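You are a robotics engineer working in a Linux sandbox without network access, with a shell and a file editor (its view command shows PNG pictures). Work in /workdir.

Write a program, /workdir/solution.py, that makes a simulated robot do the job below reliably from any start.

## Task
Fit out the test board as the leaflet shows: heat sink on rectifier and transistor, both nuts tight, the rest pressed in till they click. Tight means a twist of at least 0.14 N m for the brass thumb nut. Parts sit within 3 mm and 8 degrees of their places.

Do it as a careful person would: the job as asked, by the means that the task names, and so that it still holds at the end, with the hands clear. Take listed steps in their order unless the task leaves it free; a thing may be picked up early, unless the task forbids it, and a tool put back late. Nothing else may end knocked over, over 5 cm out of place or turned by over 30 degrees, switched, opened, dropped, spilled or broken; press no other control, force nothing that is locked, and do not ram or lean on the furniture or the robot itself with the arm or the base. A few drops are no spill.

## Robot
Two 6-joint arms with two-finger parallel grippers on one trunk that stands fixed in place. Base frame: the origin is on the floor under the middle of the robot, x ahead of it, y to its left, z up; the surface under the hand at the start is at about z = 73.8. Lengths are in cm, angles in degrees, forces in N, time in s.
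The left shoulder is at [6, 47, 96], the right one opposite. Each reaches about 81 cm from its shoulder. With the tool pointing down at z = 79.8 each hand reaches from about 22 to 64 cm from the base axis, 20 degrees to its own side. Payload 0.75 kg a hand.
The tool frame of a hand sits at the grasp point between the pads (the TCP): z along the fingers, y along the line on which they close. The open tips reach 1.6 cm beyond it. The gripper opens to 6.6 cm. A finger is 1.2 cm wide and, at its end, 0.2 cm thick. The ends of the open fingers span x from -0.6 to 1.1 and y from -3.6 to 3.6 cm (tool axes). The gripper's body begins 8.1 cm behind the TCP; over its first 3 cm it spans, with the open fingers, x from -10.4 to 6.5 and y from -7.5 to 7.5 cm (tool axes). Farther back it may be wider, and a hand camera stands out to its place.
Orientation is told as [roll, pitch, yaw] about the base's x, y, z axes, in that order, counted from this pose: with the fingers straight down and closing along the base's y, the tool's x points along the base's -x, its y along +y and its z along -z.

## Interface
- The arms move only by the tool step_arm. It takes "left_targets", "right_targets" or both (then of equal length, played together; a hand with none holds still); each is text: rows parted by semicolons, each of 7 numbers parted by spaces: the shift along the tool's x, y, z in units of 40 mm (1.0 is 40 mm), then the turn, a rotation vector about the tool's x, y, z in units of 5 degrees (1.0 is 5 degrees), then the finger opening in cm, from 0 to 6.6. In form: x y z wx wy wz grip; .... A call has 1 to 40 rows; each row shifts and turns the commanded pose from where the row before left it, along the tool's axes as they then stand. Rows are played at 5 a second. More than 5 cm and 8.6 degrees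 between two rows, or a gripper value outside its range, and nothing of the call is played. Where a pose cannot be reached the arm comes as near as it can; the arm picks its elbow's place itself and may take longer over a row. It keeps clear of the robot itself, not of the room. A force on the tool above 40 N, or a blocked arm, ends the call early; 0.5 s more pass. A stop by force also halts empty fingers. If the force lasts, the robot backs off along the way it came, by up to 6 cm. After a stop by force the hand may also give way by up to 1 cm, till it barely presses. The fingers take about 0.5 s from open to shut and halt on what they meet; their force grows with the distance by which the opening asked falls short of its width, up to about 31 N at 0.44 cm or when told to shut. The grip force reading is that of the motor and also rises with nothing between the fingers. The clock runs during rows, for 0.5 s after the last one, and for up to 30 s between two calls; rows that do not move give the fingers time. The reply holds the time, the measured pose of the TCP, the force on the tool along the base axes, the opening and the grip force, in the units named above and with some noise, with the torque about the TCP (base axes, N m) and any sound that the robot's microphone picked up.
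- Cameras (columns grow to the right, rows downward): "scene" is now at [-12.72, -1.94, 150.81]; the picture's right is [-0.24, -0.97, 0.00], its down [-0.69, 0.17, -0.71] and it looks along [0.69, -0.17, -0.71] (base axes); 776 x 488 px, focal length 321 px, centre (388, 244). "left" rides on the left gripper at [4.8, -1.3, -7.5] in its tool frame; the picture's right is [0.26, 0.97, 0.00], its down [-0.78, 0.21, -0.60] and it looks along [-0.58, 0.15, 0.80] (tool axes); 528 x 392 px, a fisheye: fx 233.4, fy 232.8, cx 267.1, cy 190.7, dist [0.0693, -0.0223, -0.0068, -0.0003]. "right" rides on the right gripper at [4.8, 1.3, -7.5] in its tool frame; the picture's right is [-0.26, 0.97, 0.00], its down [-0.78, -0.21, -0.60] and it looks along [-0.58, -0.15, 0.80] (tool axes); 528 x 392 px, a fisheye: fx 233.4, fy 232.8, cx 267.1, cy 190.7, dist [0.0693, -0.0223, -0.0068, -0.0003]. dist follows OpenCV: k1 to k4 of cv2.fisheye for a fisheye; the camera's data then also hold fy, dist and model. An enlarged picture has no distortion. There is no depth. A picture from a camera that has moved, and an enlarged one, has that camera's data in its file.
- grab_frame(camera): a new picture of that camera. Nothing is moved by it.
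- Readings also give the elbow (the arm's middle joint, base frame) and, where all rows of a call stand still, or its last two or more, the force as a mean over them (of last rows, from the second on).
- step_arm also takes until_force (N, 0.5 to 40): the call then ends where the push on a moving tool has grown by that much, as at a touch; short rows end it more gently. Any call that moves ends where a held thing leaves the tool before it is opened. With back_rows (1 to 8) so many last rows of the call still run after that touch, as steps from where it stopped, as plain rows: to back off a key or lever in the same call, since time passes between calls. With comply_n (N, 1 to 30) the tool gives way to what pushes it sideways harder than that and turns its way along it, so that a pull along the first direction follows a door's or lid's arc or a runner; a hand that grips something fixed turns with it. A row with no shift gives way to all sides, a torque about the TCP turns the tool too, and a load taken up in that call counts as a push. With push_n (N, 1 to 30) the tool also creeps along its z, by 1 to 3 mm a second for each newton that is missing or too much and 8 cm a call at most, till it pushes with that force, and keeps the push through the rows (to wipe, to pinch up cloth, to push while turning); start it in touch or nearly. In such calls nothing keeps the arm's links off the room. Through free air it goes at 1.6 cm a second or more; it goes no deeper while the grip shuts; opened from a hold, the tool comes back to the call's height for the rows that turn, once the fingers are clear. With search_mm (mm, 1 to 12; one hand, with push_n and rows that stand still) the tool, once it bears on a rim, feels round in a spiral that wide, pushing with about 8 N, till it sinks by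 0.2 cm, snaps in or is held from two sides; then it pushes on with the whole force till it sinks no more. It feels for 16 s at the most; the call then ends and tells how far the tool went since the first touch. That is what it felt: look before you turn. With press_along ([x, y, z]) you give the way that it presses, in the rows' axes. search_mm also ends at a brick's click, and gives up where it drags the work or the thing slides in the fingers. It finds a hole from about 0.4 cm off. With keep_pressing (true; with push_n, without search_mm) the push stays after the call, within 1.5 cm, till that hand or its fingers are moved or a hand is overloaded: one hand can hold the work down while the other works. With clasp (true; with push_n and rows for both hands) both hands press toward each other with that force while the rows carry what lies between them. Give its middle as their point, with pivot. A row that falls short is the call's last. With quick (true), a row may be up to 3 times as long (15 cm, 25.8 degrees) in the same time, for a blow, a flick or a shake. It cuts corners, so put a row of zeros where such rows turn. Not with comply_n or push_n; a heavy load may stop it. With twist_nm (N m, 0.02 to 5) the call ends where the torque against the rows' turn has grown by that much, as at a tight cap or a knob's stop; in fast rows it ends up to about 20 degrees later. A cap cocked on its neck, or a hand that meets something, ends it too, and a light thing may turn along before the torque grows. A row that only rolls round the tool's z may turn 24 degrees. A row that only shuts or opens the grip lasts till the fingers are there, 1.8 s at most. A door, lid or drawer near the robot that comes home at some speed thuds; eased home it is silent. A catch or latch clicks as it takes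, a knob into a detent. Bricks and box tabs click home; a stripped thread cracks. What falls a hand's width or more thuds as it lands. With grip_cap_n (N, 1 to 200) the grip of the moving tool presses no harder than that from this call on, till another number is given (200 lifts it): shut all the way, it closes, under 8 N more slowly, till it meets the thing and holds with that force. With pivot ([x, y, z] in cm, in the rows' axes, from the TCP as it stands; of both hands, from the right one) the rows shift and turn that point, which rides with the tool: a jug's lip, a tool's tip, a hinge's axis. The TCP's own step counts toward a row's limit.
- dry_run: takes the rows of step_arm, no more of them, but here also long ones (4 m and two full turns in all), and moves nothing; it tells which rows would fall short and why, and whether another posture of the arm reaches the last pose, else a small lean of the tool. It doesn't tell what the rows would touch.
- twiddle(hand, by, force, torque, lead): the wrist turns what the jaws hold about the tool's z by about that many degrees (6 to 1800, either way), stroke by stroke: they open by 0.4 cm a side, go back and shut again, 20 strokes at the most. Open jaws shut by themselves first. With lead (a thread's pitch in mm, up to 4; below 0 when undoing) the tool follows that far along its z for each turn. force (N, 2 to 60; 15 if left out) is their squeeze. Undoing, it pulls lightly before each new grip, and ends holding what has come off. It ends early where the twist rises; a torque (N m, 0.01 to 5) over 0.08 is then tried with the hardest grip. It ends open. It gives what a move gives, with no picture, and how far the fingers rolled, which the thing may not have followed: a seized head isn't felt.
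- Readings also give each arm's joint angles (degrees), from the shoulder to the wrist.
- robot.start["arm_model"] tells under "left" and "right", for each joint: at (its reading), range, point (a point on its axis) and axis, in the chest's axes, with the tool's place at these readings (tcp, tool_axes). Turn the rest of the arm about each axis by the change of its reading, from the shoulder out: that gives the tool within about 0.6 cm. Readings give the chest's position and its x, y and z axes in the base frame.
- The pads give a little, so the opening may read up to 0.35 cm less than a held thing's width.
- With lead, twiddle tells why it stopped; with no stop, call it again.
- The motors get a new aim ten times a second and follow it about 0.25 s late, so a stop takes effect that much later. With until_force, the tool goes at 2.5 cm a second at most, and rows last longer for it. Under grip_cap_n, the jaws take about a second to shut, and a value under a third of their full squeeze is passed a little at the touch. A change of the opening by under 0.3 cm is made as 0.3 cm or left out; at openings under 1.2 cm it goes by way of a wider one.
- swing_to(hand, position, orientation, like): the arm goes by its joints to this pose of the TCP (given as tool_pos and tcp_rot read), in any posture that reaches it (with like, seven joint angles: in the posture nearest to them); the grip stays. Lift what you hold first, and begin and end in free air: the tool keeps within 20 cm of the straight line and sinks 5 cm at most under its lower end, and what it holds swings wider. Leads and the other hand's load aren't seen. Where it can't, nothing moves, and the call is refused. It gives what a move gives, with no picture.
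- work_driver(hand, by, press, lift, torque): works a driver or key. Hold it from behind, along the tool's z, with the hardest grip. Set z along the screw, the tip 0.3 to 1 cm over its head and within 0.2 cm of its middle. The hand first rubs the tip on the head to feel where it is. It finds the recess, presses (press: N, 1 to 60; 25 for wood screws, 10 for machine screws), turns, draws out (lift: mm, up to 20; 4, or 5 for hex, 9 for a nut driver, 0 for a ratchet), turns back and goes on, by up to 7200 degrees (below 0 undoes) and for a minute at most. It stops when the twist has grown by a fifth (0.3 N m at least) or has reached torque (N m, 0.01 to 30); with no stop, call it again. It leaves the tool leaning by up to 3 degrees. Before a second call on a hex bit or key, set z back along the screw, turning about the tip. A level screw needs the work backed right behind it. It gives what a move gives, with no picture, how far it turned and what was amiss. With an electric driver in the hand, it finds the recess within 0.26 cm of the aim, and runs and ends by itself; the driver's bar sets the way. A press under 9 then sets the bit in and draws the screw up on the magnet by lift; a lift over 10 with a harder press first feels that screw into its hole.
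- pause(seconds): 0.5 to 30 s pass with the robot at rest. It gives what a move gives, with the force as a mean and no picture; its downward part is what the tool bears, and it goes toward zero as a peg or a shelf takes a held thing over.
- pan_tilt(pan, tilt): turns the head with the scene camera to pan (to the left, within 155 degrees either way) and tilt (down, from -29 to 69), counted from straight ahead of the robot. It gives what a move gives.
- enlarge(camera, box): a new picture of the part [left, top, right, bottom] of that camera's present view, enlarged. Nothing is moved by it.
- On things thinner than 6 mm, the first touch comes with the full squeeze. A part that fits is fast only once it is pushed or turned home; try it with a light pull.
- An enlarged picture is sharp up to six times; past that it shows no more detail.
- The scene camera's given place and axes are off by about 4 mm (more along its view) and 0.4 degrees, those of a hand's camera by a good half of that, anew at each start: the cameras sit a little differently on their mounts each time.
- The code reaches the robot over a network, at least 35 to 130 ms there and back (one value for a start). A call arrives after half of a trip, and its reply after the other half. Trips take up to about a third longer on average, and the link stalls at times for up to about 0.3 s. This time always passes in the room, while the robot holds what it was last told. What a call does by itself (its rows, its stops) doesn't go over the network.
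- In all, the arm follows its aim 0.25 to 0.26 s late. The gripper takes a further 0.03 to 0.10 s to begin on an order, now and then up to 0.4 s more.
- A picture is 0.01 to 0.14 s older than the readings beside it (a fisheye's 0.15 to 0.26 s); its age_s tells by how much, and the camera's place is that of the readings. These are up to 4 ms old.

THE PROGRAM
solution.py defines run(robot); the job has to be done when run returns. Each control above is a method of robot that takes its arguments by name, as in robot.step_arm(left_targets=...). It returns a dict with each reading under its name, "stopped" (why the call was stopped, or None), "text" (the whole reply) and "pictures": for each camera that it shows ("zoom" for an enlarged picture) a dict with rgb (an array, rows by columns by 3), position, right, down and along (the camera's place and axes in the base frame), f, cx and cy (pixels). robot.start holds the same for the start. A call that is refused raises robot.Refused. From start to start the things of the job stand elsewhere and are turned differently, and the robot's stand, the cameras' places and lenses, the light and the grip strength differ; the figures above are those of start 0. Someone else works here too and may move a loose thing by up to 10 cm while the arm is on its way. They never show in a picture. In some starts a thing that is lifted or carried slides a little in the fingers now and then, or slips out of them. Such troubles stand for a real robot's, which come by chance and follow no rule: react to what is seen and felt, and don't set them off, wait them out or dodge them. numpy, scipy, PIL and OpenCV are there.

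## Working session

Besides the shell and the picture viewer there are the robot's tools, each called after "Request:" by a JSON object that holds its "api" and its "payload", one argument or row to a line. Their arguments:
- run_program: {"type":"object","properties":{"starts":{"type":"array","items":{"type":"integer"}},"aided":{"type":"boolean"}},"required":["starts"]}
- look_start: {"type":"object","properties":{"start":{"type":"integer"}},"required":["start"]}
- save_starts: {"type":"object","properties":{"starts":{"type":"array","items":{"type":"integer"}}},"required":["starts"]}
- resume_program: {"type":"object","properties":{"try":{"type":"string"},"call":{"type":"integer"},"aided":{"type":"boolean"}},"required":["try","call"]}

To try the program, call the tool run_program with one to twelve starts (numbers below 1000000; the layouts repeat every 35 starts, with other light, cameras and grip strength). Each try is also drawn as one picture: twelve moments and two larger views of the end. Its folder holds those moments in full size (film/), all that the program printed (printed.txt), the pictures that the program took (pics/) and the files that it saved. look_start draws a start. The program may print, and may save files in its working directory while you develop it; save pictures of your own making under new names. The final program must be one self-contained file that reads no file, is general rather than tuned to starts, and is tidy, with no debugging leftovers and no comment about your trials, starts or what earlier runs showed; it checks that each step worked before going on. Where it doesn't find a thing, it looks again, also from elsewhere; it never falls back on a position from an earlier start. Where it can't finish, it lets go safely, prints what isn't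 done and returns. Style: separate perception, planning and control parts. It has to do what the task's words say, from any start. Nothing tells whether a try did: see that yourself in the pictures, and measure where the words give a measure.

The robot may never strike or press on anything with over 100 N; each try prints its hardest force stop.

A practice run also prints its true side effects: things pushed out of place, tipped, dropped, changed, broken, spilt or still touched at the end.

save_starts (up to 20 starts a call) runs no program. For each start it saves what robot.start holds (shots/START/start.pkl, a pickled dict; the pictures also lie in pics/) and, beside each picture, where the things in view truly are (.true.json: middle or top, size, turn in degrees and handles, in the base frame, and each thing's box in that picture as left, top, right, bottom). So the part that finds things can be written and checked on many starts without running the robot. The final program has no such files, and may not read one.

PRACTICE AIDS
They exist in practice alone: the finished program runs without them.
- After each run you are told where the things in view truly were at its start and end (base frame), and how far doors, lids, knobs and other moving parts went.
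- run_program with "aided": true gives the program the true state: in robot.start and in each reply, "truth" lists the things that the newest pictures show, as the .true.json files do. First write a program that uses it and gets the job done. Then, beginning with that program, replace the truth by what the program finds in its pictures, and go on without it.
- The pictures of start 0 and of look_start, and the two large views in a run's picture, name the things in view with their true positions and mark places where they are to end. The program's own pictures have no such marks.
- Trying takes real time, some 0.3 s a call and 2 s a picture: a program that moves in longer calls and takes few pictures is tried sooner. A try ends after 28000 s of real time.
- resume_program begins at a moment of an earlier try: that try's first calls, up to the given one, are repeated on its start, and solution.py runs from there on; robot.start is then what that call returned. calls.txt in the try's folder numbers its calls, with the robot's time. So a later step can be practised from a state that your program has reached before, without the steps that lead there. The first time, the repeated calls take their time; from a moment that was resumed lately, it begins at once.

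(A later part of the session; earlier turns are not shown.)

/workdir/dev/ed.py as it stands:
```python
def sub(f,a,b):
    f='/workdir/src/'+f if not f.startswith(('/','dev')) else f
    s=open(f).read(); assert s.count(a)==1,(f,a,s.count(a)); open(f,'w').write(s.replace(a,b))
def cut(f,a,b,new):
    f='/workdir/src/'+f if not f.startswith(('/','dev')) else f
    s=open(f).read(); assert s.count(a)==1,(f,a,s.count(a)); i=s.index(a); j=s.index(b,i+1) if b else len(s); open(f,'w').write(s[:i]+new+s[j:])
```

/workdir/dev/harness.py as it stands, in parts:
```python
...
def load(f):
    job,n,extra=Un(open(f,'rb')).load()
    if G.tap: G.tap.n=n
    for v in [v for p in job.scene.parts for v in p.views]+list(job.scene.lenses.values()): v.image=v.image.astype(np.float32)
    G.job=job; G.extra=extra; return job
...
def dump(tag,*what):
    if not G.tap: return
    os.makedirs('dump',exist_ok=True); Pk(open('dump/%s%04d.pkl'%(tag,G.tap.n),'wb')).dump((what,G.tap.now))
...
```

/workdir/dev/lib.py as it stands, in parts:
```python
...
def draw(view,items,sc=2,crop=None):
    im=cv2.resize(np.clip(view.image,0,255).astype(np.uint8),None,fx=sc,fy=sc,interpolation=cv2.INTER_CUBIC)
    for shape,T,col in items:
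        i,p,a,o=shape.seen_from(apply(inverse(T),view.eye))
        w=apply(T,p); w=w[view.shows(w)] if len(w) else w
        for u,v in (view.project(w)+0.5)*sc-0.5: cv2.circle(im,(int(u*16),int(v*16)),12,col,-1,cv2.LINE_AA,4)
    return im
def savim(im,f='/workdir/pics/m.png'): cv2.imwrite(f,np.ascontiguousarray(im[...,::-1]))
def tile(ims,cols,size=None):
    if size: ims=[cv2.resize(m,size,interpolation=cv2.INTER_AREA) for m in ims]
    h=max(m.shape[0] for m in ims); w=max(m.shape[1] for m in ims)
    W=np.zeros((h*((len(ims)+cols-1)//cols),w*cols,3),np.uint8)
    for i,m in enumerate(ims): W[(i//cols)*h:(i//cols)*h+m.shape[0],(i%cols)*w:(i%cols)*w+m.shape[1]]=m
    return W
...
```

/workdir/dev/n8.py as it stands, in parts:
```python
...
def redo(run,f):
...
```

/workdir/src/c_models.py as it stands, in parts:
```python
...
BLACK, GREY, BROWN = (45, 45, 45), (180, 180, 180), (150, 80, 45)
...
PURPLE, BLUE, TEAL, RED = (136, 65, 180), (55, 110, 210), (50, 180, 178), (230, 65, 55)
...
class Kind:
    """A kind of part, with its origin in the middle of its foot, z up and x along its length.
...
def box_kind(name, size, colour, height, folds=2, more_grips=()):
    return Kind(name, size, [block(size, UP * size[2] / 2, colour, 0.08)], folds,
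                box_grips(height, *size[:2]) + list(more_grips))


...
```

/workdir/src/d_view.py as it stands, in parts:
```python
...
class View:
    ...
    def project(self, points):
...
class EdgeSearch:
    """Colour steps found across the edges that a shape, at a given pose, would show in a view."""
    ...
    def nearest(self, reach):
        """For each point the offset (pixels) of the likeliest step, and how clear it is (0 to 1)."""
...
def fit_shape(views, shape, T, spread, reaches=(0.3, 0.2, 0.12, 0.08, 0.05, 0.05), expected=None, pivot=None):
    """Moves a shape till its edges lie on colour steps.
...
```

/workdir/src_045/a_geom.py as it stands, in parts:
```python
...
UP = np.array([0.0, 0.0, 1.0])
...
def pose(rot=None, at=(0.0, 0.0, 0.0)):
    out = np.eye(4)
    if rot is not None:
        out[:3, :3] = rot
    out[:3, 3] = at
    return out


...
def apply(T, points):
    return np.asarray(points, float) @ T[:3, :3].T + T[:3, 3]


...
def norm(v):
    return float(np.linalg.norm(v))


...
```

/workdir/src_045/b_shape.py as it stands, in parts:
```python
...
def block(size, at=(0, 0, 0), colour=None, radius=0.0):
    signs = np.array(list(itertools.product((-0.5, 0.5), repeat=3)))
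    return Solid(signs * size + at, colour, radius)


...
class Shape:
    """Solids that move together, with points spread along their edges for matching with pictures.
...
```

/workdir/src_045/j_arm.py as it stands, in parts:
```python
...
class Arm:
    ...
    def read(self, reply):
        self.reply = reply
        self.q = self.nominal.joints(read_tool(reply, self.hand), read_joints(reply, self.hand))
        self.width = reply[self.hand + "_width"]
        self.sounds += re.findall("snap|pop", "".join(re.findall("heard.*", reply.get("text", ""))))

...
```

```bash
cd /workdir && sed -n 1,324p src/c_models.py
```

```text
# =============================================================================================
# Models: the gripper, the parts and the board
# =============================================================================================

TIP = np.array([0.28, 0.0, 1.6])
TIP_HALF_WIDTH = 0.44
FULL_OPENING = 6.6
CAMERA_PLACES = {"left": (4.77, -1.27, -7.5), "right": (4.77, 1.27, -7.5)}


def prism(sections):
    """Solid through rectangles, each given as (z, x from, x to, y from, y to)."""
    return Solid([(x, y, z) for z, x0, x1, y0, y1 in sections for x in (x0, x1) for y in (y0, y1)])


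def finger(side):
    """A shut finger in the tool frame: blade, knuckle and carriage."""
    end, waist = (1.6, -0.16, 0.72, 0.0, 0.18), (-4.1, -2.4, 2.0, 0.5, 2.4)
    pieces = ([end, waist], [waist, (-5.2, -2.9, 3.1, 0.6, 2.6), (-6.5, -2.9, 3.1, 0.7, 2.6)],
              [(-6.5, -2.1, 2.1, 0.7, 2.6), (-8.3, -2.1, 2.1, 0.7, 2.6)])
    return [prism([(z, x0, x1, side * y0, side * y1) for z, x0, x1, y0, y1 in piece]) for piece in pieces]


FINGERS = {side: finger(side) for side in (-1, 1)}
PALM = [prism([(-8.1, -2.2, 2.2, -7.6, 7.6), (-11.0, -2.2, 2.2, -7.6, 7.6)]),
        prism([(-11.0, -3.0, 3.0, -3.0, 3.0), (-23.0, -3.0, 3.0, -3.0, 3.0)]),
        prism([(-9.5, -10.4, -5.0, -2.4, 2.4), (-11.7, -11.3, -2.0, -2.4, 2.4), (-14.0, -8.5, -2.0, -2.4, 2.4)])]
LENS = prism([(-7.0, 4.6, 5.8, -2.3, 2.3), (-8.2, 2.0, 6.6, -2.6, 2.6), (-9.4, 2.0, 6.0, -2.6, 2.6)])

BLACK, GREY, BROWN = (45, 45, 45), (180, 180, 180), (150, 80, 45)
BRASS, ORANGE, YELLOW = (200, 140, 25), (240, 145, 45), (250, 215, 50)
PURPLE, BLUE, TEAL, RED = (136, 65, 180), (55, 110, 210), (50, 180, 178), (230, 65, 55)
SPOTS = np.array(list(itertools.product((-0.62, 0.0, 0.62), repeat=3)))


class Kind:
    """A kind of part, with its origin in the middle of its foot, z up and x along its length.

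    folds tells how many turns about z leave it the same (0: any). Each grip gives the point midway
    between two spots that can be pinched, the way from there to one of them, how much it is shunned and,
    unless the spots are flat, the direction in which they are straight. telltale is a shape that shows only
    if the part is the other way up.
    """

    def __init__(self, name, size, solids, folds, grips, drawn=None, lines=(), telltale=None):
        self.name, self.size, self.solids, self.folds = name, np.array(size, float), solids, folds
        self.telltale = telltale
        self.shape = Shape(drawn or solids, lines, 0.2 if drawn else 0.12)
        self.coarse = Shape(drawn or solids, lines, 0.45 if drawn else 0.25)
        self.colour = max(solids, key=lambda solid: (solid.colour != BLACK, solid.hull.volume)).colour
        self.lid = name.endswith("can")
        self.with_lid = Shape(solids, ring_lines(0.8 * size[0], UP * size[2])) if self.lid else self.shape
        self.marked = len(solids) == 1
        self.bleed = {BLACK: 0.2, GREY: 0.0}.get(self.colour, 0.7)
        self.spots = [solid.middle + (solid.corners.max(0) - solid.middle) * SPOTS for solid in solids]
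        self.corners = np.vstack([solid.corners for solid in solids])
        self.middle, self.span = UP * size[2] / 2, norm(size)
        self.grips = grips + [(self.middle, self.middle, 0.8)]
        count = folds or 24
        self.alike = np.array([pose(turn("z", 360 * i / count)) for i in range(count)])
        self.upended = pose(turn("x", 180), 2 * self.middle)

    def nearest_like(self, T, other):
        """Of the poses that look the same as T, the one turned most like another."""
        relative = T[:3, :3].T @ other[:3, :3]
        angle = math.degrees(math.atan2(relative[1, 0] - relative[0, 1], relative[0, 0] + relative[1, 1]))
        step = 360 / self.folds if self.folds else 1e-3
        return T @ pose(turn("z", round(angle / step) * step))

    def levelled(self, T):
        """A round part's pose spun about its axis till its x is level."""
        return T if self.folds else T @ pose(turn("z", math.degrees(math.atan2(-T[2, 0], T[2, 1]))))

    def coloured_spots(self, eye):
        """Colour of each solid, with those spots inside it that no solid of another colour hides."""
        for solid, spots in zip(self.solids, self.spots):
            for other in self.solids:
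                if other.colour != solid.colour:
                    spots = spots[~other.hides(spots, eye)]
            yield solid.colour, spots


def ring_lines(diameter, at):
    """A circle that shows on a level face."""
    ring = circle(diameter, 16)
    return [(a + at, b + at, unit(UP - 0.17 * unit(a + b)), unit(UP + 0.17 * unit(a + b)), RIDGE)
            for a, b in zip(ring, np.roll(ring, -1, 0))]


def hole_lines(diameter, at):
    rim = circle(diameter, 12)
    return [(a + at, b + at, UP, -unit(a + b), RIDGE) for a, b in zip(rim, np.roll(rim, -1, 0))]


def heat_sink():
    plate = block((13.4, 3.6, 0.4), UP * 0.2, GREY)
    fins = [block((5.0, 0.22, 2.1), (0, y, 1.45), GREY) for y in np.linspace(-1.7, 1.7, 8)]
    holes = hole_lines(0.6, (-5.6, 0, 0.4)) + hole_lines(0.6, (5.6, 0, 0.4))
    return Kind("heat sink", (13.4, 3.6, 2.5), [plate, block((5.0, 3.6, 2.1), UP * 1.45, GREY)], 2,
                box_grips(1.3, 5.0, 3.6), [plate] + fins, holes)


def box_grips(height, length, width, cost=0.0):
    """Grips on a box's faces, and on opposite upright edges."""
    at, x, y = UP * height, length / 2, width / 2
    return [(at, (x, 0, 0), cost), (at, (0, y, 0), cost), (at, (x - 0.03, y - 0.03, 0), cost + 1.4, UP),
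            (at, (x - 0.03, 0.03 - y, 0), cost + 1.4, UP)]


def box_kind(name, size, colour, height, folds=2, more_grips=()):
    return Kind(name, size, [block(size, UP * size[2] / 2, colour, 0.08)], folds,
                box_grips(height, *size[:2]) + list(more_grips))


def flat_kind(name, size, colour, folds):
    """A low box that needs no push, so it may also be held high up and near one side."""
    x, y = size[0] / 2, size[1] / 2
    aside = [grip for k in (-1, 1) for inset, cost in ((0.55, 0.5), (0.3, 1.0))
             for grip in (((0, k * (y - inset), 1.0), (x, 0, 0), cost), ((k * (x - inset), 0, 1.0), (0, y, 0), cost))]
    return box_kind(name, size, colour, 0.8, folds, box_grips(1.05, *size[:2], 0.3) + aside)


def can_kind(name, diameter, height, colour, grip_height):
    return Kind(name, (diameter, diameter, height), [drum(diameter, height, UP * height / 2, colour, radius=0.05)], 0,
                [(UP * grip_height, (diameter / 2, 0, 0), 0.0, UP)])


KINDS = {kind.name: kind for kind in (
    flat_kind("rectifier", (2.8, 2.8, 1.2), BROWN, 4),
    flat_kind("transistor", (3.6, 2.4, 1.2), BLACK, 2),
    heat_sink(),
    Kind("nut", (2.1, 2.1, 1.2), [drum(2.08, 0.85, UP * 0.775, BRASS), drum(1.3, 0.4, UP * 0.2, BRASS)], 0,
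         [(UP * 0.78, (1.05, 0, 0), 0.0, UP), (UP * 0.98, (1.05, 0, 0), 0.6, UP)],
         telltale=Shape([drum(1.3, 0.35, UP * 1.375, BRASS)])),
    Kind("transformer", (2.4, 2.2, 2.6), [block((2.4, 2.2, 0.8), UP * 0.4, BLACK, 0.05),
                                          block((2.44, 0.84, 1.8), UP * 1.7, BLACK, 0.03),
                                          block((1.68, 2.2, 1.56), UP * 1.6, ORANGE, 0.3)], 2,
         [(UP * 1.6, (1.2, 0, 0), 0.0), (UP * 1.55, (0, 1.1, 0), 0.1)]),
    box_kind("grey capacitor", (3.6, 2.2, 3.0), GREY, 1.7),
    box_kind("black capacitor", (3.6, 1.6, 2.6), BLACK, 1.55),
    Kind("choke", (3.2, 2.0, 3.8), [block((3.2, 2.0, 0.8), UP * 0.4, BLACK, 0.1),
                                    drum(2.8, 1.42, UP * 2.3, ORANGE, "y", 0.15)], 2,
         [(UP * 2.3, (1.5, 0, 0), 0.1, np.eye(3)[1]), (UP * 3.0, (0, 0.75, 0), 0.3)]
         + [(UP * 2.3, (1.47, y, 0), 1.6, np.zeros(3)) for y in (-0.72, 0.72)]),
    can_kind("purple can", 1.25, 2.1, PURPLE, 1.3),
    can_kind("blue can", 1.6, 2.6, BLUE, 1.5),
    box_kind("relay", (2.1, 1.7, 2.0), TEAL, 1.3),
    box_kind("yellow capacitor", (2.6, 1.3, 2.1), YELLOW, 1.3),
    can_kind("buzzer", 1.5, 1.5, BLACK, 1.05),
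    Kind("control card", (4.4, 1.0, 3.4), [block((4.4, 1.0, 0.8), UP * 0.4, BLUE),
                                           block((4.4, 0.28, 2.6), UP * 2.1, BLUE),
                                           block((2.2, 0.2, 0.9), (0, -0.24, 2.06), BLACK)], 1,
         [(UP * 1.25, (2.2, 0, 0), 0.0), (UP * 2.7, (0, 0.15, 0), 0.3), (UP * 0.5, (2.2, 0, 0), 0.7)]),
    box_kind("fuse carrier", (3.0, 1.2, 1.8), RED, 1.2),
)}

# What the leaflet shows: the number of the step, the kind of part, its place on the board, and how it is fixed.
LAID, SCREWED, CLICKED = "laid", "screwed", "clicked"
LEAFLET = (
    (2, "rectifier", (-5.4, 6.0, 0.0), LAID),
    (2, "transistor", (-1.0, 6.0, 0.0), LAID),
    (3, "heat sink", (-3.0, 6.0, 1.2), LAID),
    (4, "nut", (-8.6, 6.0, 1.6), SCREWED),
    (4, "nut", (2.6, 6.0, 1.6), SCREWED),
    (5, "choke", (8.0, 6.0, 0.0), CLICKED),
    (5, "transformer", (8.2, 1.2, 0.0), CLICKED),
    (5, "grey capacitor", (3.0, 1.2, 0.0), CLICKED),
    (5, "black capacitor", (-2.4, 1.2, 0.0), CLICKED),
    (5, "black capacitor", (-7.6, 1.2, 0.0), CLICKED),
    (6, "purple can", (8.4, -2.8, 0.0), CLICKED),
    (6, "blue can", (4.7, -2.8, 0.0), CLICKED),
    (6, "blue can", (1.0, -2.8, 0.0), CLICKED),
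    (6, "relay", (-3.4, -2.8, 0.0), CLICKED),
    (6, "yellow capacitor", (-8.0, -2.8, 0.0), CLICKED),
    (7, "buzzer", (6.0, -6.2, 0.0), CLICKED),
    (7, "control card", (-1.0, -6.2, 0.0), CLICKED),
    (7, "fuse carrier", (-7.6, -6.2, 0.0), CLICKED),
)
TABLE_HEIGHT, FLOOR_GUESS = 73.8, 73.72
BOARD_HEIGHT = 75.56
BOARD_FRAME = (23.6, 19.1)
WALL, STUD_DIAMETER, STUD_HEIGHT = 0.32, 0.5, 2.6
PITCH, FLUTES, FIRST_THREAD = 0.08, 16, 0.53


class Place:
    """Where a part belongs, in the board's frame: x to the right, y to the back, z up from its face."""

    def __init__(self, step, name, at, fixing):
        self.step, self.kind, self.at, self.fixing = step, KINDS[name], np.array(at), fixing
        self.pose = pose(None, at)
        self.wall_height = 0.0 if at[2] else 0.36 if fixing == LAID else 0.59
        self.entry = self.wall_height or STUD_HEIGHT - at[2]

    def ways_to_leave(self):
        """The poses in which the part may be let go there, each with how much it is shunned.

        A part that is only laid in its socket drops into line from a small turn, or with one end still raised.
        """
        if self.fixing == LAID and self.wall_height:
            return [(pose(turn("z", yaw) @ turn("y", roll), self.at + UP * self.kind.size[0] * abs(math.radians(roll)) / 2),
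                     0.5 * abs(yaw) + 0.3 * abs(roll)) for yaw in (0, -1.5, 1.5) for roll in (0, -3, 3, -5.5, 5.5)]
        return [(shifted(self.pose, UP * FIRST_THREAD * (self.fixing == SCREWED)), 0.0)]

    def ways_to_sit(self, like):
        """The part's seated pose that is turned most like another, and then those in which it isn't right down."""
        seated = self.kind.nearest_like(self.pose, like)
        ways = [seated] + [shifted(seated, UP * FIRST_THREAD)] * (self.fixing == SCREWED)
        for side in np.vstack([np.eye(3)[:2], -np.eye(3)[:2]]) if self.wall_height else ():
            length = np.abs(side) @ self.kind.size
            ways += turned(shifted(seated, 0.25 * side), self.at - side * length / 2, np.cross(side, UP),
                           [math.degrees(self.wall_height / length)])
        return ways

    def rim(self, out, height):
        """Corners of the part's outline, widened by out, at a height over the board."""
        size = self.kind.size
        if self.kind.folds == 0:
            corners = circle(size[0] + 2 * out, 24)
        else:
            corners = np.array([[-1, -1, 0], [1, -1, 0], [1, 1, 0], [-1, 1, 0]]) * (size / 2 + out)
        return corners + self.at + UP * height

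    def wall_lines(self):
        """Outer top edges of the socket's white wall."""
        corners = self.rim(WALL, self.wall_height)
        return [(a, b, UP, unit(np.cross(b - a, UP)), GRADED) for a, b in zip(corners, np.roll(corners, -1, 0))]

    def wall(self):
        return Solid(np.vstack([self.rim(WALL, 0.0), self.rim(WALL, self.wall_height)]))


PLACES = list(itertools.starmap(Place, LEAFLET))
SOCKETS = [place for place in PLACES if place.wall_height]
BOARD_SHAPE = Shape([], [line for place in SOCKETS for line in place.wall_lines()], 0.2)


class Part:
    """A part and its pose when last seen, with the close views of it there and how sure it is which end is its top."""

    def __init__(self, kind, T, sureness=0.0):
        self.kind, self.pose, self.sureness = kind, T, sureness
        self.views, self.support, self.leaning = [], 0.0, False
        self.place = None

    @property
    def well_known(self):
        """Whether one view fitted very well or two agreed, and it is clear which end is its top."""
        return len(self.views) > (self.support < 0.85) and self.sureness >= 0.9

    def sits_at(self, T, highest):
        miss = difference(self.kind.nearest_like(self.pose, T), T)
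        return norm(miss[:2]) < 0.3 and -0.3 < miss[2] < highest and norm(miss[3:]) < 6

    @property
    def centre(self):
        return apply(self.pose, self.kind.middle)

    @property
    def corners(self):
        return apply(self.pose, self.kind.corners)


def standing(kind, rot):
    """The pose of a part, turned so, that touches a level top at z = 0 with its middle over the origin."""
    middle = rot @ kind.middle
    return pose(rot, (-middle[0], -middle[1], -(kind.corners @ rot[2]).min()))


def usual(kind, rest):
    """Whether a way to rest is upright or about the lowest."""
    return rest[2, 2] > 0.9 or rest[2, 2] > -0.9 and apply(rest - RESTS[kind][0], kind.middle)[2] < 0.06


def resting_poses(kind):
    """The ways a part can rest on a level top, lowest first."""
    hull = Solid(kind.corners)
    ways = {}
    for down in (-UP, (0, 1, 0), (0, -1, 0), UP, (1, 0, 0), (-1, 0, 0)):
        towards = hull.planes[:, :3] @ down
        facing = hull.planes[towards > 0.9]
        normal = facing[np.argmax((facing[:, :3] @ kind.middle + facing[:, 3]) / (facing[:, :3] @ down)), :3]
        normal = np.array(down, float) if kind.folds == 0 else normal
        if any(angle_between(T[:3, :3] @ normal, other) < 10 for other in ways for T in kind.alike):
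            continue
        ways[tuple(normal)] = standing(kind, Rotation.align_vectors([-UP], [normal])[0].as_matrix())
    return sorted(ways.values(), key=lambda T: round(apply(T, kind.middle)[2], 1))


def ways_to_lie(kind):
    """Resting poses at all headings, without those that would look the same, and whether each is a usual one."""
    count = 12 * math.ceil(norm(kind.size[:2]) / 1.9)
    ways = {}
    for rest, heading in itertools.product(RESTS[kind], np.arange(count) * 360 / count):
        T = pose(turn("z", heading)) @ rest
        looks = [np.r_[corners.mean(0), np.cov(corners.T).ravel(), (corners[:, :2] ** 4).mean() * (kind.folds > 0)]
                 for corners in (apply(T, solid.corners) for solid in kind.solids)]
        ways.setdefault(tuple(np.round(np.ravel(looks) + 1e-6, 3)), (T, usual(kind, rest)))
    return list(ways.values())


def laid_flat(kind, T):
    """A pose turned about the part's middle into the nearest way to rest on a level top."""
    T = kind.levelled(T)
    up = max(((rest @ alike)[2, :3] for rest in RESTS[kind] for alike in kind.alike), key=lambda up: up @ T[2, :3])
    rot = Rotation.align_vectors([UP], [T[:3, :3] @ up])[0].as_matrix() @ T[:3, :3]
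    return pose(rot, apply(T, kind.middle) - rot @ kind.middle)


RESTS = {kind: resting_poses(kind) for kind in KINDS.values()}
WAYS_TO_LIE = {kind: ways_to_lie(kind) for kind in KINDS.values()}
STUDS = [place.at * (1, 1, 0) for place in PLACES if place.fixing == SCREWED]
BOARD_BODIES = ([block((*BOARD_FRAME, 2.0), -UP)] + [place.wall() for place in SOCKETS]
                + [drum(STUD_DIAMETER, STUD_HEIGHT, at + UP * STUD_HEIGHT / 2) for at in STUDS])
MAT_SPOTS = np.array([(x, y, TABLE_HEIGHT - BOARD_HEIGHT) for x in np.arange(-18, 18.1, 0.5) for y in np.arange(-15, -1, 0.5)
                      if abs(x) > 13 and y > -9 or abs(x) < 15 and y < -11])
DECK_FRONT, DECK_HEIGHT = 18.6, 85.2
PEDESTAL_FRONT, PEDESTAL_SIDE, PEDESTAL_HEIGHT = 15.0, 37.0, 92.0
TABLE_FRONT, TABLE_LEFT = -21.0, 29.0
BAG = [block((length, 13.0 - front, 2 * height), (37.5, 6.5 + front / 2, TABLE_HEIGHT - BOARD_HEIGHT))
       for length, front, height in ((22.0, 6.6, 1.5), (33.0, 8.3, 3.5), (41.0, 11.0, 5.0))]
CLUTTER_BEHIND, CLUTTER_SLOPE, CLUTTER_HEIGHT = 12.5, 1.7, 104.0
```

View /workdir/pics/m.png

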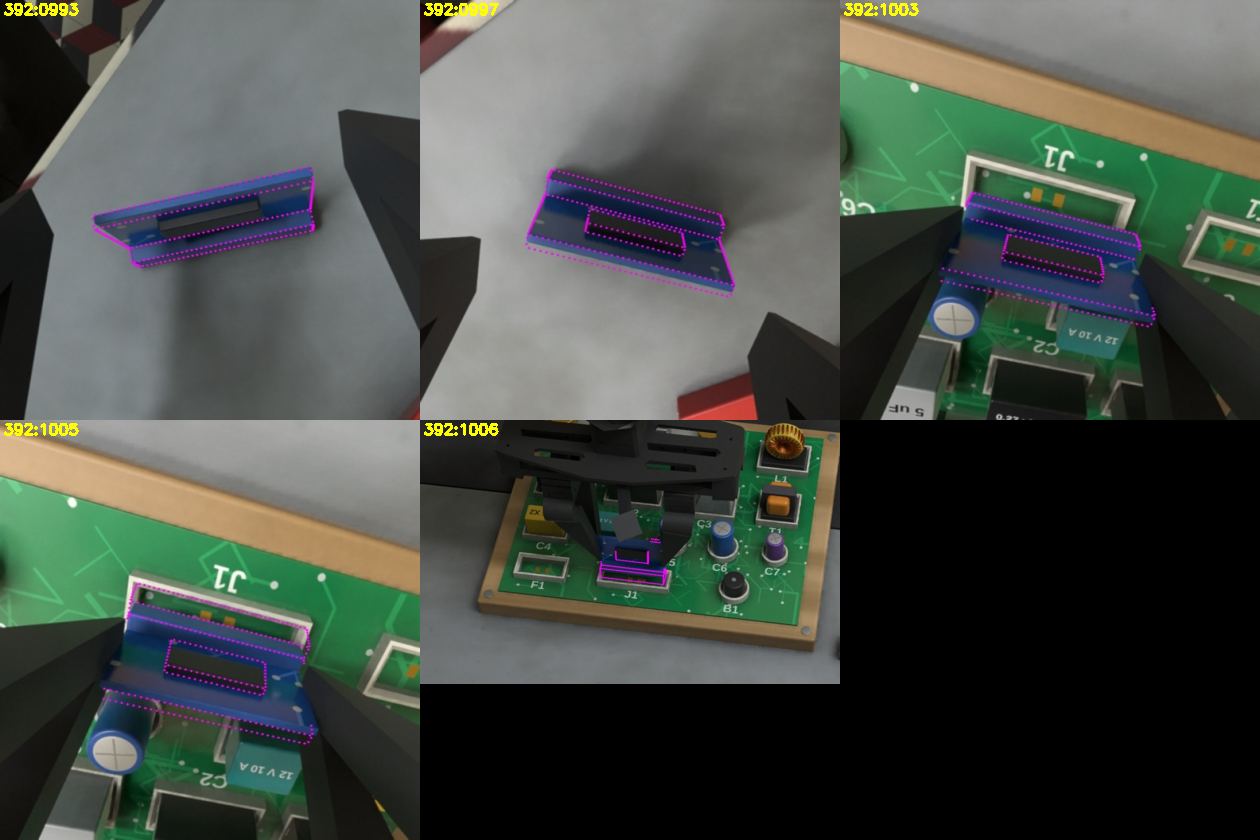

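```bash
cd /workdir && cat dev/lib.py | head -40; sed -n 150,198p src/d_view.py; cat > dev/n9.py <<'E'
import sys; exec(open('/workdir/dev/n8.py').read().split("if __name__")[0])
import pickle
data=[]
for d in sorted(glob.glob('/workdir/runs/045_*')):
    run=d.split('/')[-1]
    for l in open(d+'/log.txt'):
        if ' examine control' in l:
            n=int(l.split()[0])
            part,view,ok,a=redo(run,d+'/dump/exam%04d.pkl'%n)
            if ok: data.append((run[-3:],n,part.views[-1],part.pose))
print(len(data))
pickle.dump(data,open('/tmp/cards.pkl','wb'))
E
OMP_NUM_THREADS=1 python3 dev/n9.py
```

```text
import glob,os,pickle,json,time
for _f in sorted(glob.glob("/workdir/src/*.py"))+["/workdir/dev/harness.py"]:
    exec(compile(open(_f).read(),_f,'exec'))
np.set_printoptions(suppress=True,linewidth=200)
def draw(view,items,sc=2,crop=None):
    im=cv2.resize(np.clip(view.image,0,255).astype(np.uint8),None,fx=sc,fy=sc,interpolation=cv2.INTER_CUBIC)
    for shape,T,col in items:
        i,p,a,o=shape.seen_from(apply(inverse(T),view.eye))
        w=apply(T,p); w=w[view.shows(w)] if len(w) else w
        for u,v in (view.project(w)+0.5)*sc-0.5: cv2.circle(im,(int(u*16),int(v*16)),12,col,-1,cv2.LINE_AA,4)
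    return im
def savim(im,f='/workdir/pics/m.png'): cv2.imwrite(f,np.ascontiguousarray(im[...,::-1]))
def tile(ims,cols,size=None):
    if size: ims=[cv2.resize(m,size,interpolation=cv2.INTER_AREA) for m in ims]
    h=max(m.shape[0] for m in ims); w=max(m.shape[1] for m in ims)
    W=np.zeros((h*((len(ims)+cols-1)//cols),w*cols,3),np.uint8)
    for i,m in enumerate(ims): W[(i//cols)*h:(i//cols)*h+m.shape[0],(i%cols)*w:(i%cols)*w+m.shape[1]]=m
    return W
def Q(r,h): return np.delete(np.array(r[h+'_joint angles'],float),2)
NAMES={'bridge rectifier':'rectifier','power transistor':'transistor','long heat sink':'heat sink','choke coil':'choke','black box capacitor':'black capacitor','grey box capacitor':'grey capacitor','small transformer':'transformer','yellow box capacitor':'yellow capacitor','plug-in relay':'relay','blue can capacitor':'blue can','purple can capacitor':'purple can','fuse carrier':'fuse carrier','control card':'control card','round buzzer':'buzzer','brass thumb nut':'nut'}
def true_pose(x,sign=1):
    k=KINDS[NAMES[x['name']]]; R=turn('z',x['yaw'])@turn('x',sign*x['tilt'])
    return k,pose(R,np.array(x['centre'])-R@k.middle)
def loadrig(s):
    rig=Rig(pickle.load(open(f'/workdir/shots/{s}/start.pkl','rb'))); rig.errors,rig.first_guess=pickle.load(open(f'/workdir/dev/rig{s}.pkl','rb'))
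    rig.errors=np.r_[rig.errors,np.zeros(42-len(rig.errors))]; rig.correct_chains()
    return rig
STARTS=[0,1,2,3,7,8,10,11,14,16]
def loadrun(d,cp='cal2'):
    c=pickle.load(open(f'/workdir/runs/{d}/{cp}.pkl','rb')); rig=Rig(c['start']); rig.errors,rig.first_guess,rig.sightings=c['rig']
    rig.errors=np.r_[rig.errors,np.zeros(42-len(rig.errors))]; rig.correct_chains()
    return rig,c
def mkview(rig,rec):
    tag,h,pic,q,w,now=rec; v=rig.view(pic,h,q)
    if h!='scene':
        T=rig.chains[h].forward(v.reading); v.blockers=[(T@pose(None,[0,k*w/2,0]),FINGERS[k],.12) for k in (1,-1)]
    return v
def loadviews(d): return pickle.load(open(f'/workdir/runs/{d}/views.pkl','rb'))
def plot(X,Y,title='',size=(700,260),lim=None):
    X=np.array(X,float); Y=np.array(Y,float).reshape(len(X),-1); im=np.full((size[1],size[0],3),255,np.uint8)
    """

    def __init__(self, T, prior, information=np.zeros((6, 6)), length=0.0, support=0.0, cross_support=0.0):
        self.pose, self.information, self.length = T, information, length
        self.support, self.cross_support = support, cross_support
        self.covariance = np.linalg.inv(prior + 0.3 * information)


def fit_shape(views, shape, T, spread, reaches=(0.3, 0.2, 0.12, 0.08, 0.05, 0.05), expected=None, pivot=None):
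    """Moves a shape till its edges lie on colour steps.

    spread holds the six standard deviations (cm, degrees) by which the pose may differ from the
    expected one, turning about a pivot; reaches are the widths searched, round by round.
    """
    expected = T if expected is None else expected
    at_pivot = np.eye(6)
    if pivot is not None:
        at_pivot[:3, 3:] = np.radians(np.cross(np.eye(3), pivot - expected[:3, 3])).T
    prior = at_pivot.T @ np.diag(1.0 / np.asarray(spread, float) ** 2) @ at_pivot
    result = Fit(T, prior)
    for reach in reaches:
        found = []
        for view in views:
            search = EdgeSearch(view, shape, T, reach)
            offset, clear = search.nearest(reach)
            found.append((search, search.pixels + offset[:, None] * search.normals, clear))
        lengths = np.concatenate([search.lengths for search, _, _ in found])
        if lengths.sum() < 0.5:
            return Fit(T, prior)
        for _ in range(3):
            information, pull, hits = np.zeros((6, 6)), np.zeros(6), []
            for search, targets, clear in found:
                world = apply(T, search.points)
                pixels = search.view.project(world)
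                miss = ((targets - pixels) * search.normals).sum(1) / search.scale
                slope = np.column_stack([((search.view.project(world + 0.01 * axis) - pixels) * search.normals).sum(1)
                                         for axis in np.eye(3)]) / (0.01 * search.scale[:, None])
                rows = np.hstack([slope, np.radians(np.cross(world - T[:3, 3], slope))])
                noise = np.hypot(np.maximum(0.012, 0.35 / search.scale), search.blur)
                trust = clear * search.lengths / (1 + (miss / np.maximum(reach / 3, 1.5 * noise)) ** 2) ** 2
                information += rows.T @ (rows * (trust / noise ** 2)[:, None])
                pull += rows.T @ (trust / noise ** 2 * miss)
                hits.append(clear * (np.abs(miss) < np.maximum(0.045, 3 * noise)))
            T = nudged(T, np.linalg.solve(information + prior, pull + prior @ difference(expected, T)))
        crossing = lengths * np.concatenate([search.crosswise() for search, _, _ in found]) + 1e-9
        result = Fit(T, prior, information, lengths.sum(), *(np.average(np.concatenate(hits), weights=weights)
                                                             for weights in (lengths, crossing)))
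    return result

58
```

```bash
cd /workdir && cat > dev/n10.py <<'E'
import sys; exec(open('/workdir/dev/lib.py').read())
data=pickle.load(open('/tmp/cards.pkl','rb'))[::2]
def solids(p,both=True):
    t,H,bh,bw,cl,ct,ch,cz,L=p
    chips=[block((cl,ct,ch),(0,k*(t/2+ct/2),cz),BLACK) for k in ((-1,1) if both else (-1,))]
    return [block((4.4,bw,bh),UP*bh/2,BLUE),block((L,t,H-bh),UP*(H+bh)/2,BLUE)]+chips
def score(p,both=True,full=False):
    sh=Shape(solids(p,both),(),0.12); out=[]
    for r,n,v,T in data:
        f=fit_shape([v],sh,T,(0.3,0.3,0.3,2,2,3),(0.15,0.08,0.05,0.05))
        s=EdgeSearch(v,sh,f.pose,0.1); o,c=s.nearest(0.1); m=np.abs(o)/s.scale
        out.append((f.support,np.average(c*np.exp(-(m/0.03)**2),weights=s.lengths)))
    return np.array(out) if full else np.mean(out,0)
p=np.array([0.28,3.4,0.8,1.0,2.2,0.2,0.9,2.06,4.4])
print('one',score(p,False),'both',score(p))
best=score(p)[1]
for step in (0.1,0.05,0.03):
    for i in range(len(p)):
        for k in (-1,1):
            while True:
                q=p.copy(); q[i]+=k*step
                if q[i]<0.05: break
                s=score(q)[1]
                if s>best+0.001: p,best=q,s
                else: break
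    print(step,p.round(2),score(p),flush=True)
print(score(p,full=True)[:,0].round(2))
E
OMP_NUM_THREADS=1 timeout 570 python3 dev/n10.py
```

```text
one [0.90 0.77] both [0.91 0.77]
0.1 [0.18 3.40 0.80 1.00 2.20 0.20 0.90 2.06 4.40] [0.94 0.83]
0.05 [0.18 3.40 0.75 1.00 2.20 0.20 0.90 2.06 4.40] [0.94 0.83]
0.03 [0.18 3.37 0.75 1.00 2.20 0.20 0.90 2.06 4.40] [0.94 0.83]
[0.96 0.96 0.95 0.95 0.96 0.94 0.96 0.95 0.91 0.96 0.95 0.89 0.96 0.96 0.95 0.93 0.98 0.96 0.90 0.96 0.96 0.91 0.95 0.94 0.97 0.95 0.95 0.89 0.92]
```

```bash
cd /workdir && cat > /tmp/t.py <<'E'
exec(open('/workdir/dev/n10.py').read().split("p=np.array")[0].replace("[::2]",""))
for t,bh,ct,ch,cz in ((0.2,0.8,0.2,0.9,2.06),(0.16,0.8,0.22,0.9,2.06),(0.2,0.76,0.2,0.9,2.06),(0.16,0.76,0.22,0.9,2.06),(0.16,0.76,0.22,0.88,2.04),(0.16,0.7,0.22,0.88,2.04)):
    p=np.array([t,3.4,bh,1.0,2.2,ct,ch,cz,4.4]); print(p,score(p)*100,score(p,False)*100)
p=np.array([0.18,3.4,0.76,1.0,2.2,0.2,0.9,2.06,4.4]); sh=Shape(solids(p),(),0.12); ims=[]
for r,n,v,T in data[::7][:8]:
    f=fit_shape([v],sh,T,(0.3,0.3,0.3,2,2,3),(0.15,0.08,0.05,0.05)); im=draw(v,[(sh,f.pose,(255,255,0))],2)
    c=(v.project(apply(f.pose,UP*1.7))*2).astype(int); h=int(2*3.2*v.focal[0]/norm(v.eye-f.pose[:3,3])); ims.append(np.pad(im,((h,h),(h,h),(0,0)))[c[1]:c[1]+2*h,c[0]:c[0]+2*h])
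savim(tile(ims,4,(350,350)))
E
OMP_NUM_THREADS=1 python3 /tmp/t.py
```

```text
[0.20 3.40 0.80 1.00 2.20 0.20 0.90 2.06 4.40] [94.19 81.30] [92.94 80.94]
[0.16 3.40 0.80 1.00 2.20 0.22 0.90 2.06 4.40] [94.20 80.64] [92.63 80.27]
[0.20 3.40 0.76 1.00 2.20 0.20 0.90 2.06 4.40] [94.49 80.52] [93.49 79.48]
[0.16 3.40 0.76 1.00 2.20 0.22 0.90 2.06 4.40] [94.25 81.02] [92.83 80.25]
[0.16 3.40 0.76 1.00 2.20 0.22 0.88 2.04 4.40] [94.32 79.90] [93.00 80.16]
[0.16 3.40 0.70 1.00 2.20 0.22 0.88 2.04 4.40] [89.08 74.49] [86.44 73.51]
```

View /workdir/pics/m.png

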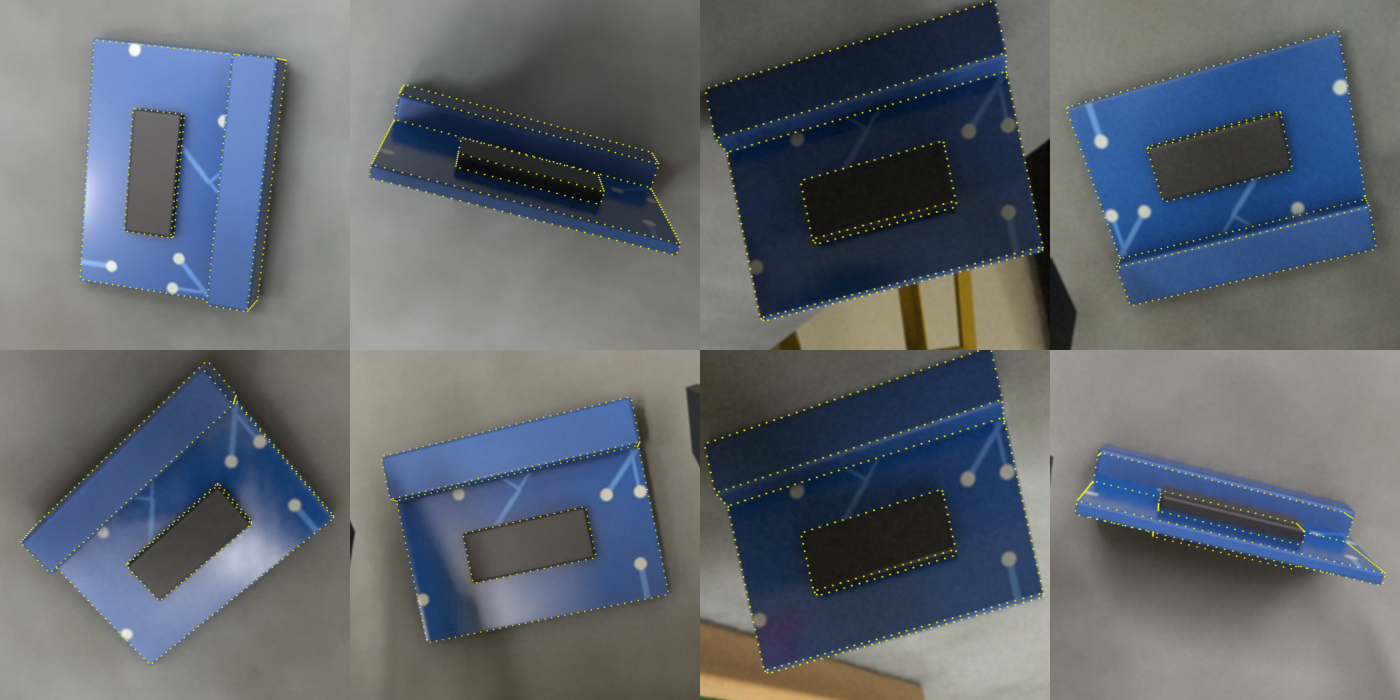

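```bash
cd /workdir && python3 - <<'E'
exec(open('/workdir/dev/ed.py').read())
cut('c_models.py','    Kind("control card"','    box_kind("fuse carrier"','''    Kind("control card", (4.4, 1.0, 3.4), [block((4.4, 1.0, 0.79), UP * 0.395, BLUE), block((4.4, 0.19, 2.6), UP * 2.09, BLUE)]
         + [block((2.2, 0.2, 0.9), (0, y, 2.06), BLACK) for y in (-0.195, 0.195)], 2,
         [(UP * 1.25, (2.2, 0, 0), 0.0), (UP * 2.9, (0, 0.1, 0), 0.3), (UP * 0.5, (2.2, 0, 0), 0.7)]),
''')
E
ls pics | head -50; ls pics | wc -l; grep -h "plan control" runs/045_*/log.txt | awk '{print $6,$10,$12,$13}' | sort | uniq -c | sort -rn | head -30
```

```text
leaf.png
m.png
m2.png
ov0.png
ov1.png
p0.png
p1.png
p2.png
8
      7 stage 4.4 40 55
      4 final 4.4 0 0
      3 final 4.4 5 5
      2 stage 4.4 50 45
      2 stage 4.4 43 55
      2 final 4.4 48 50
      2 final 4.4 35 35
      1 stage 4.4 6 10
      1 stage 4.4 15 15
      1 stage 4.4 1 5
      1 final 4.4 36 35
      1 final 4.4 23 25
      1 final 4.4 15 15
      1 final 4.4 14 15
      1 final 4.4 13 15
```

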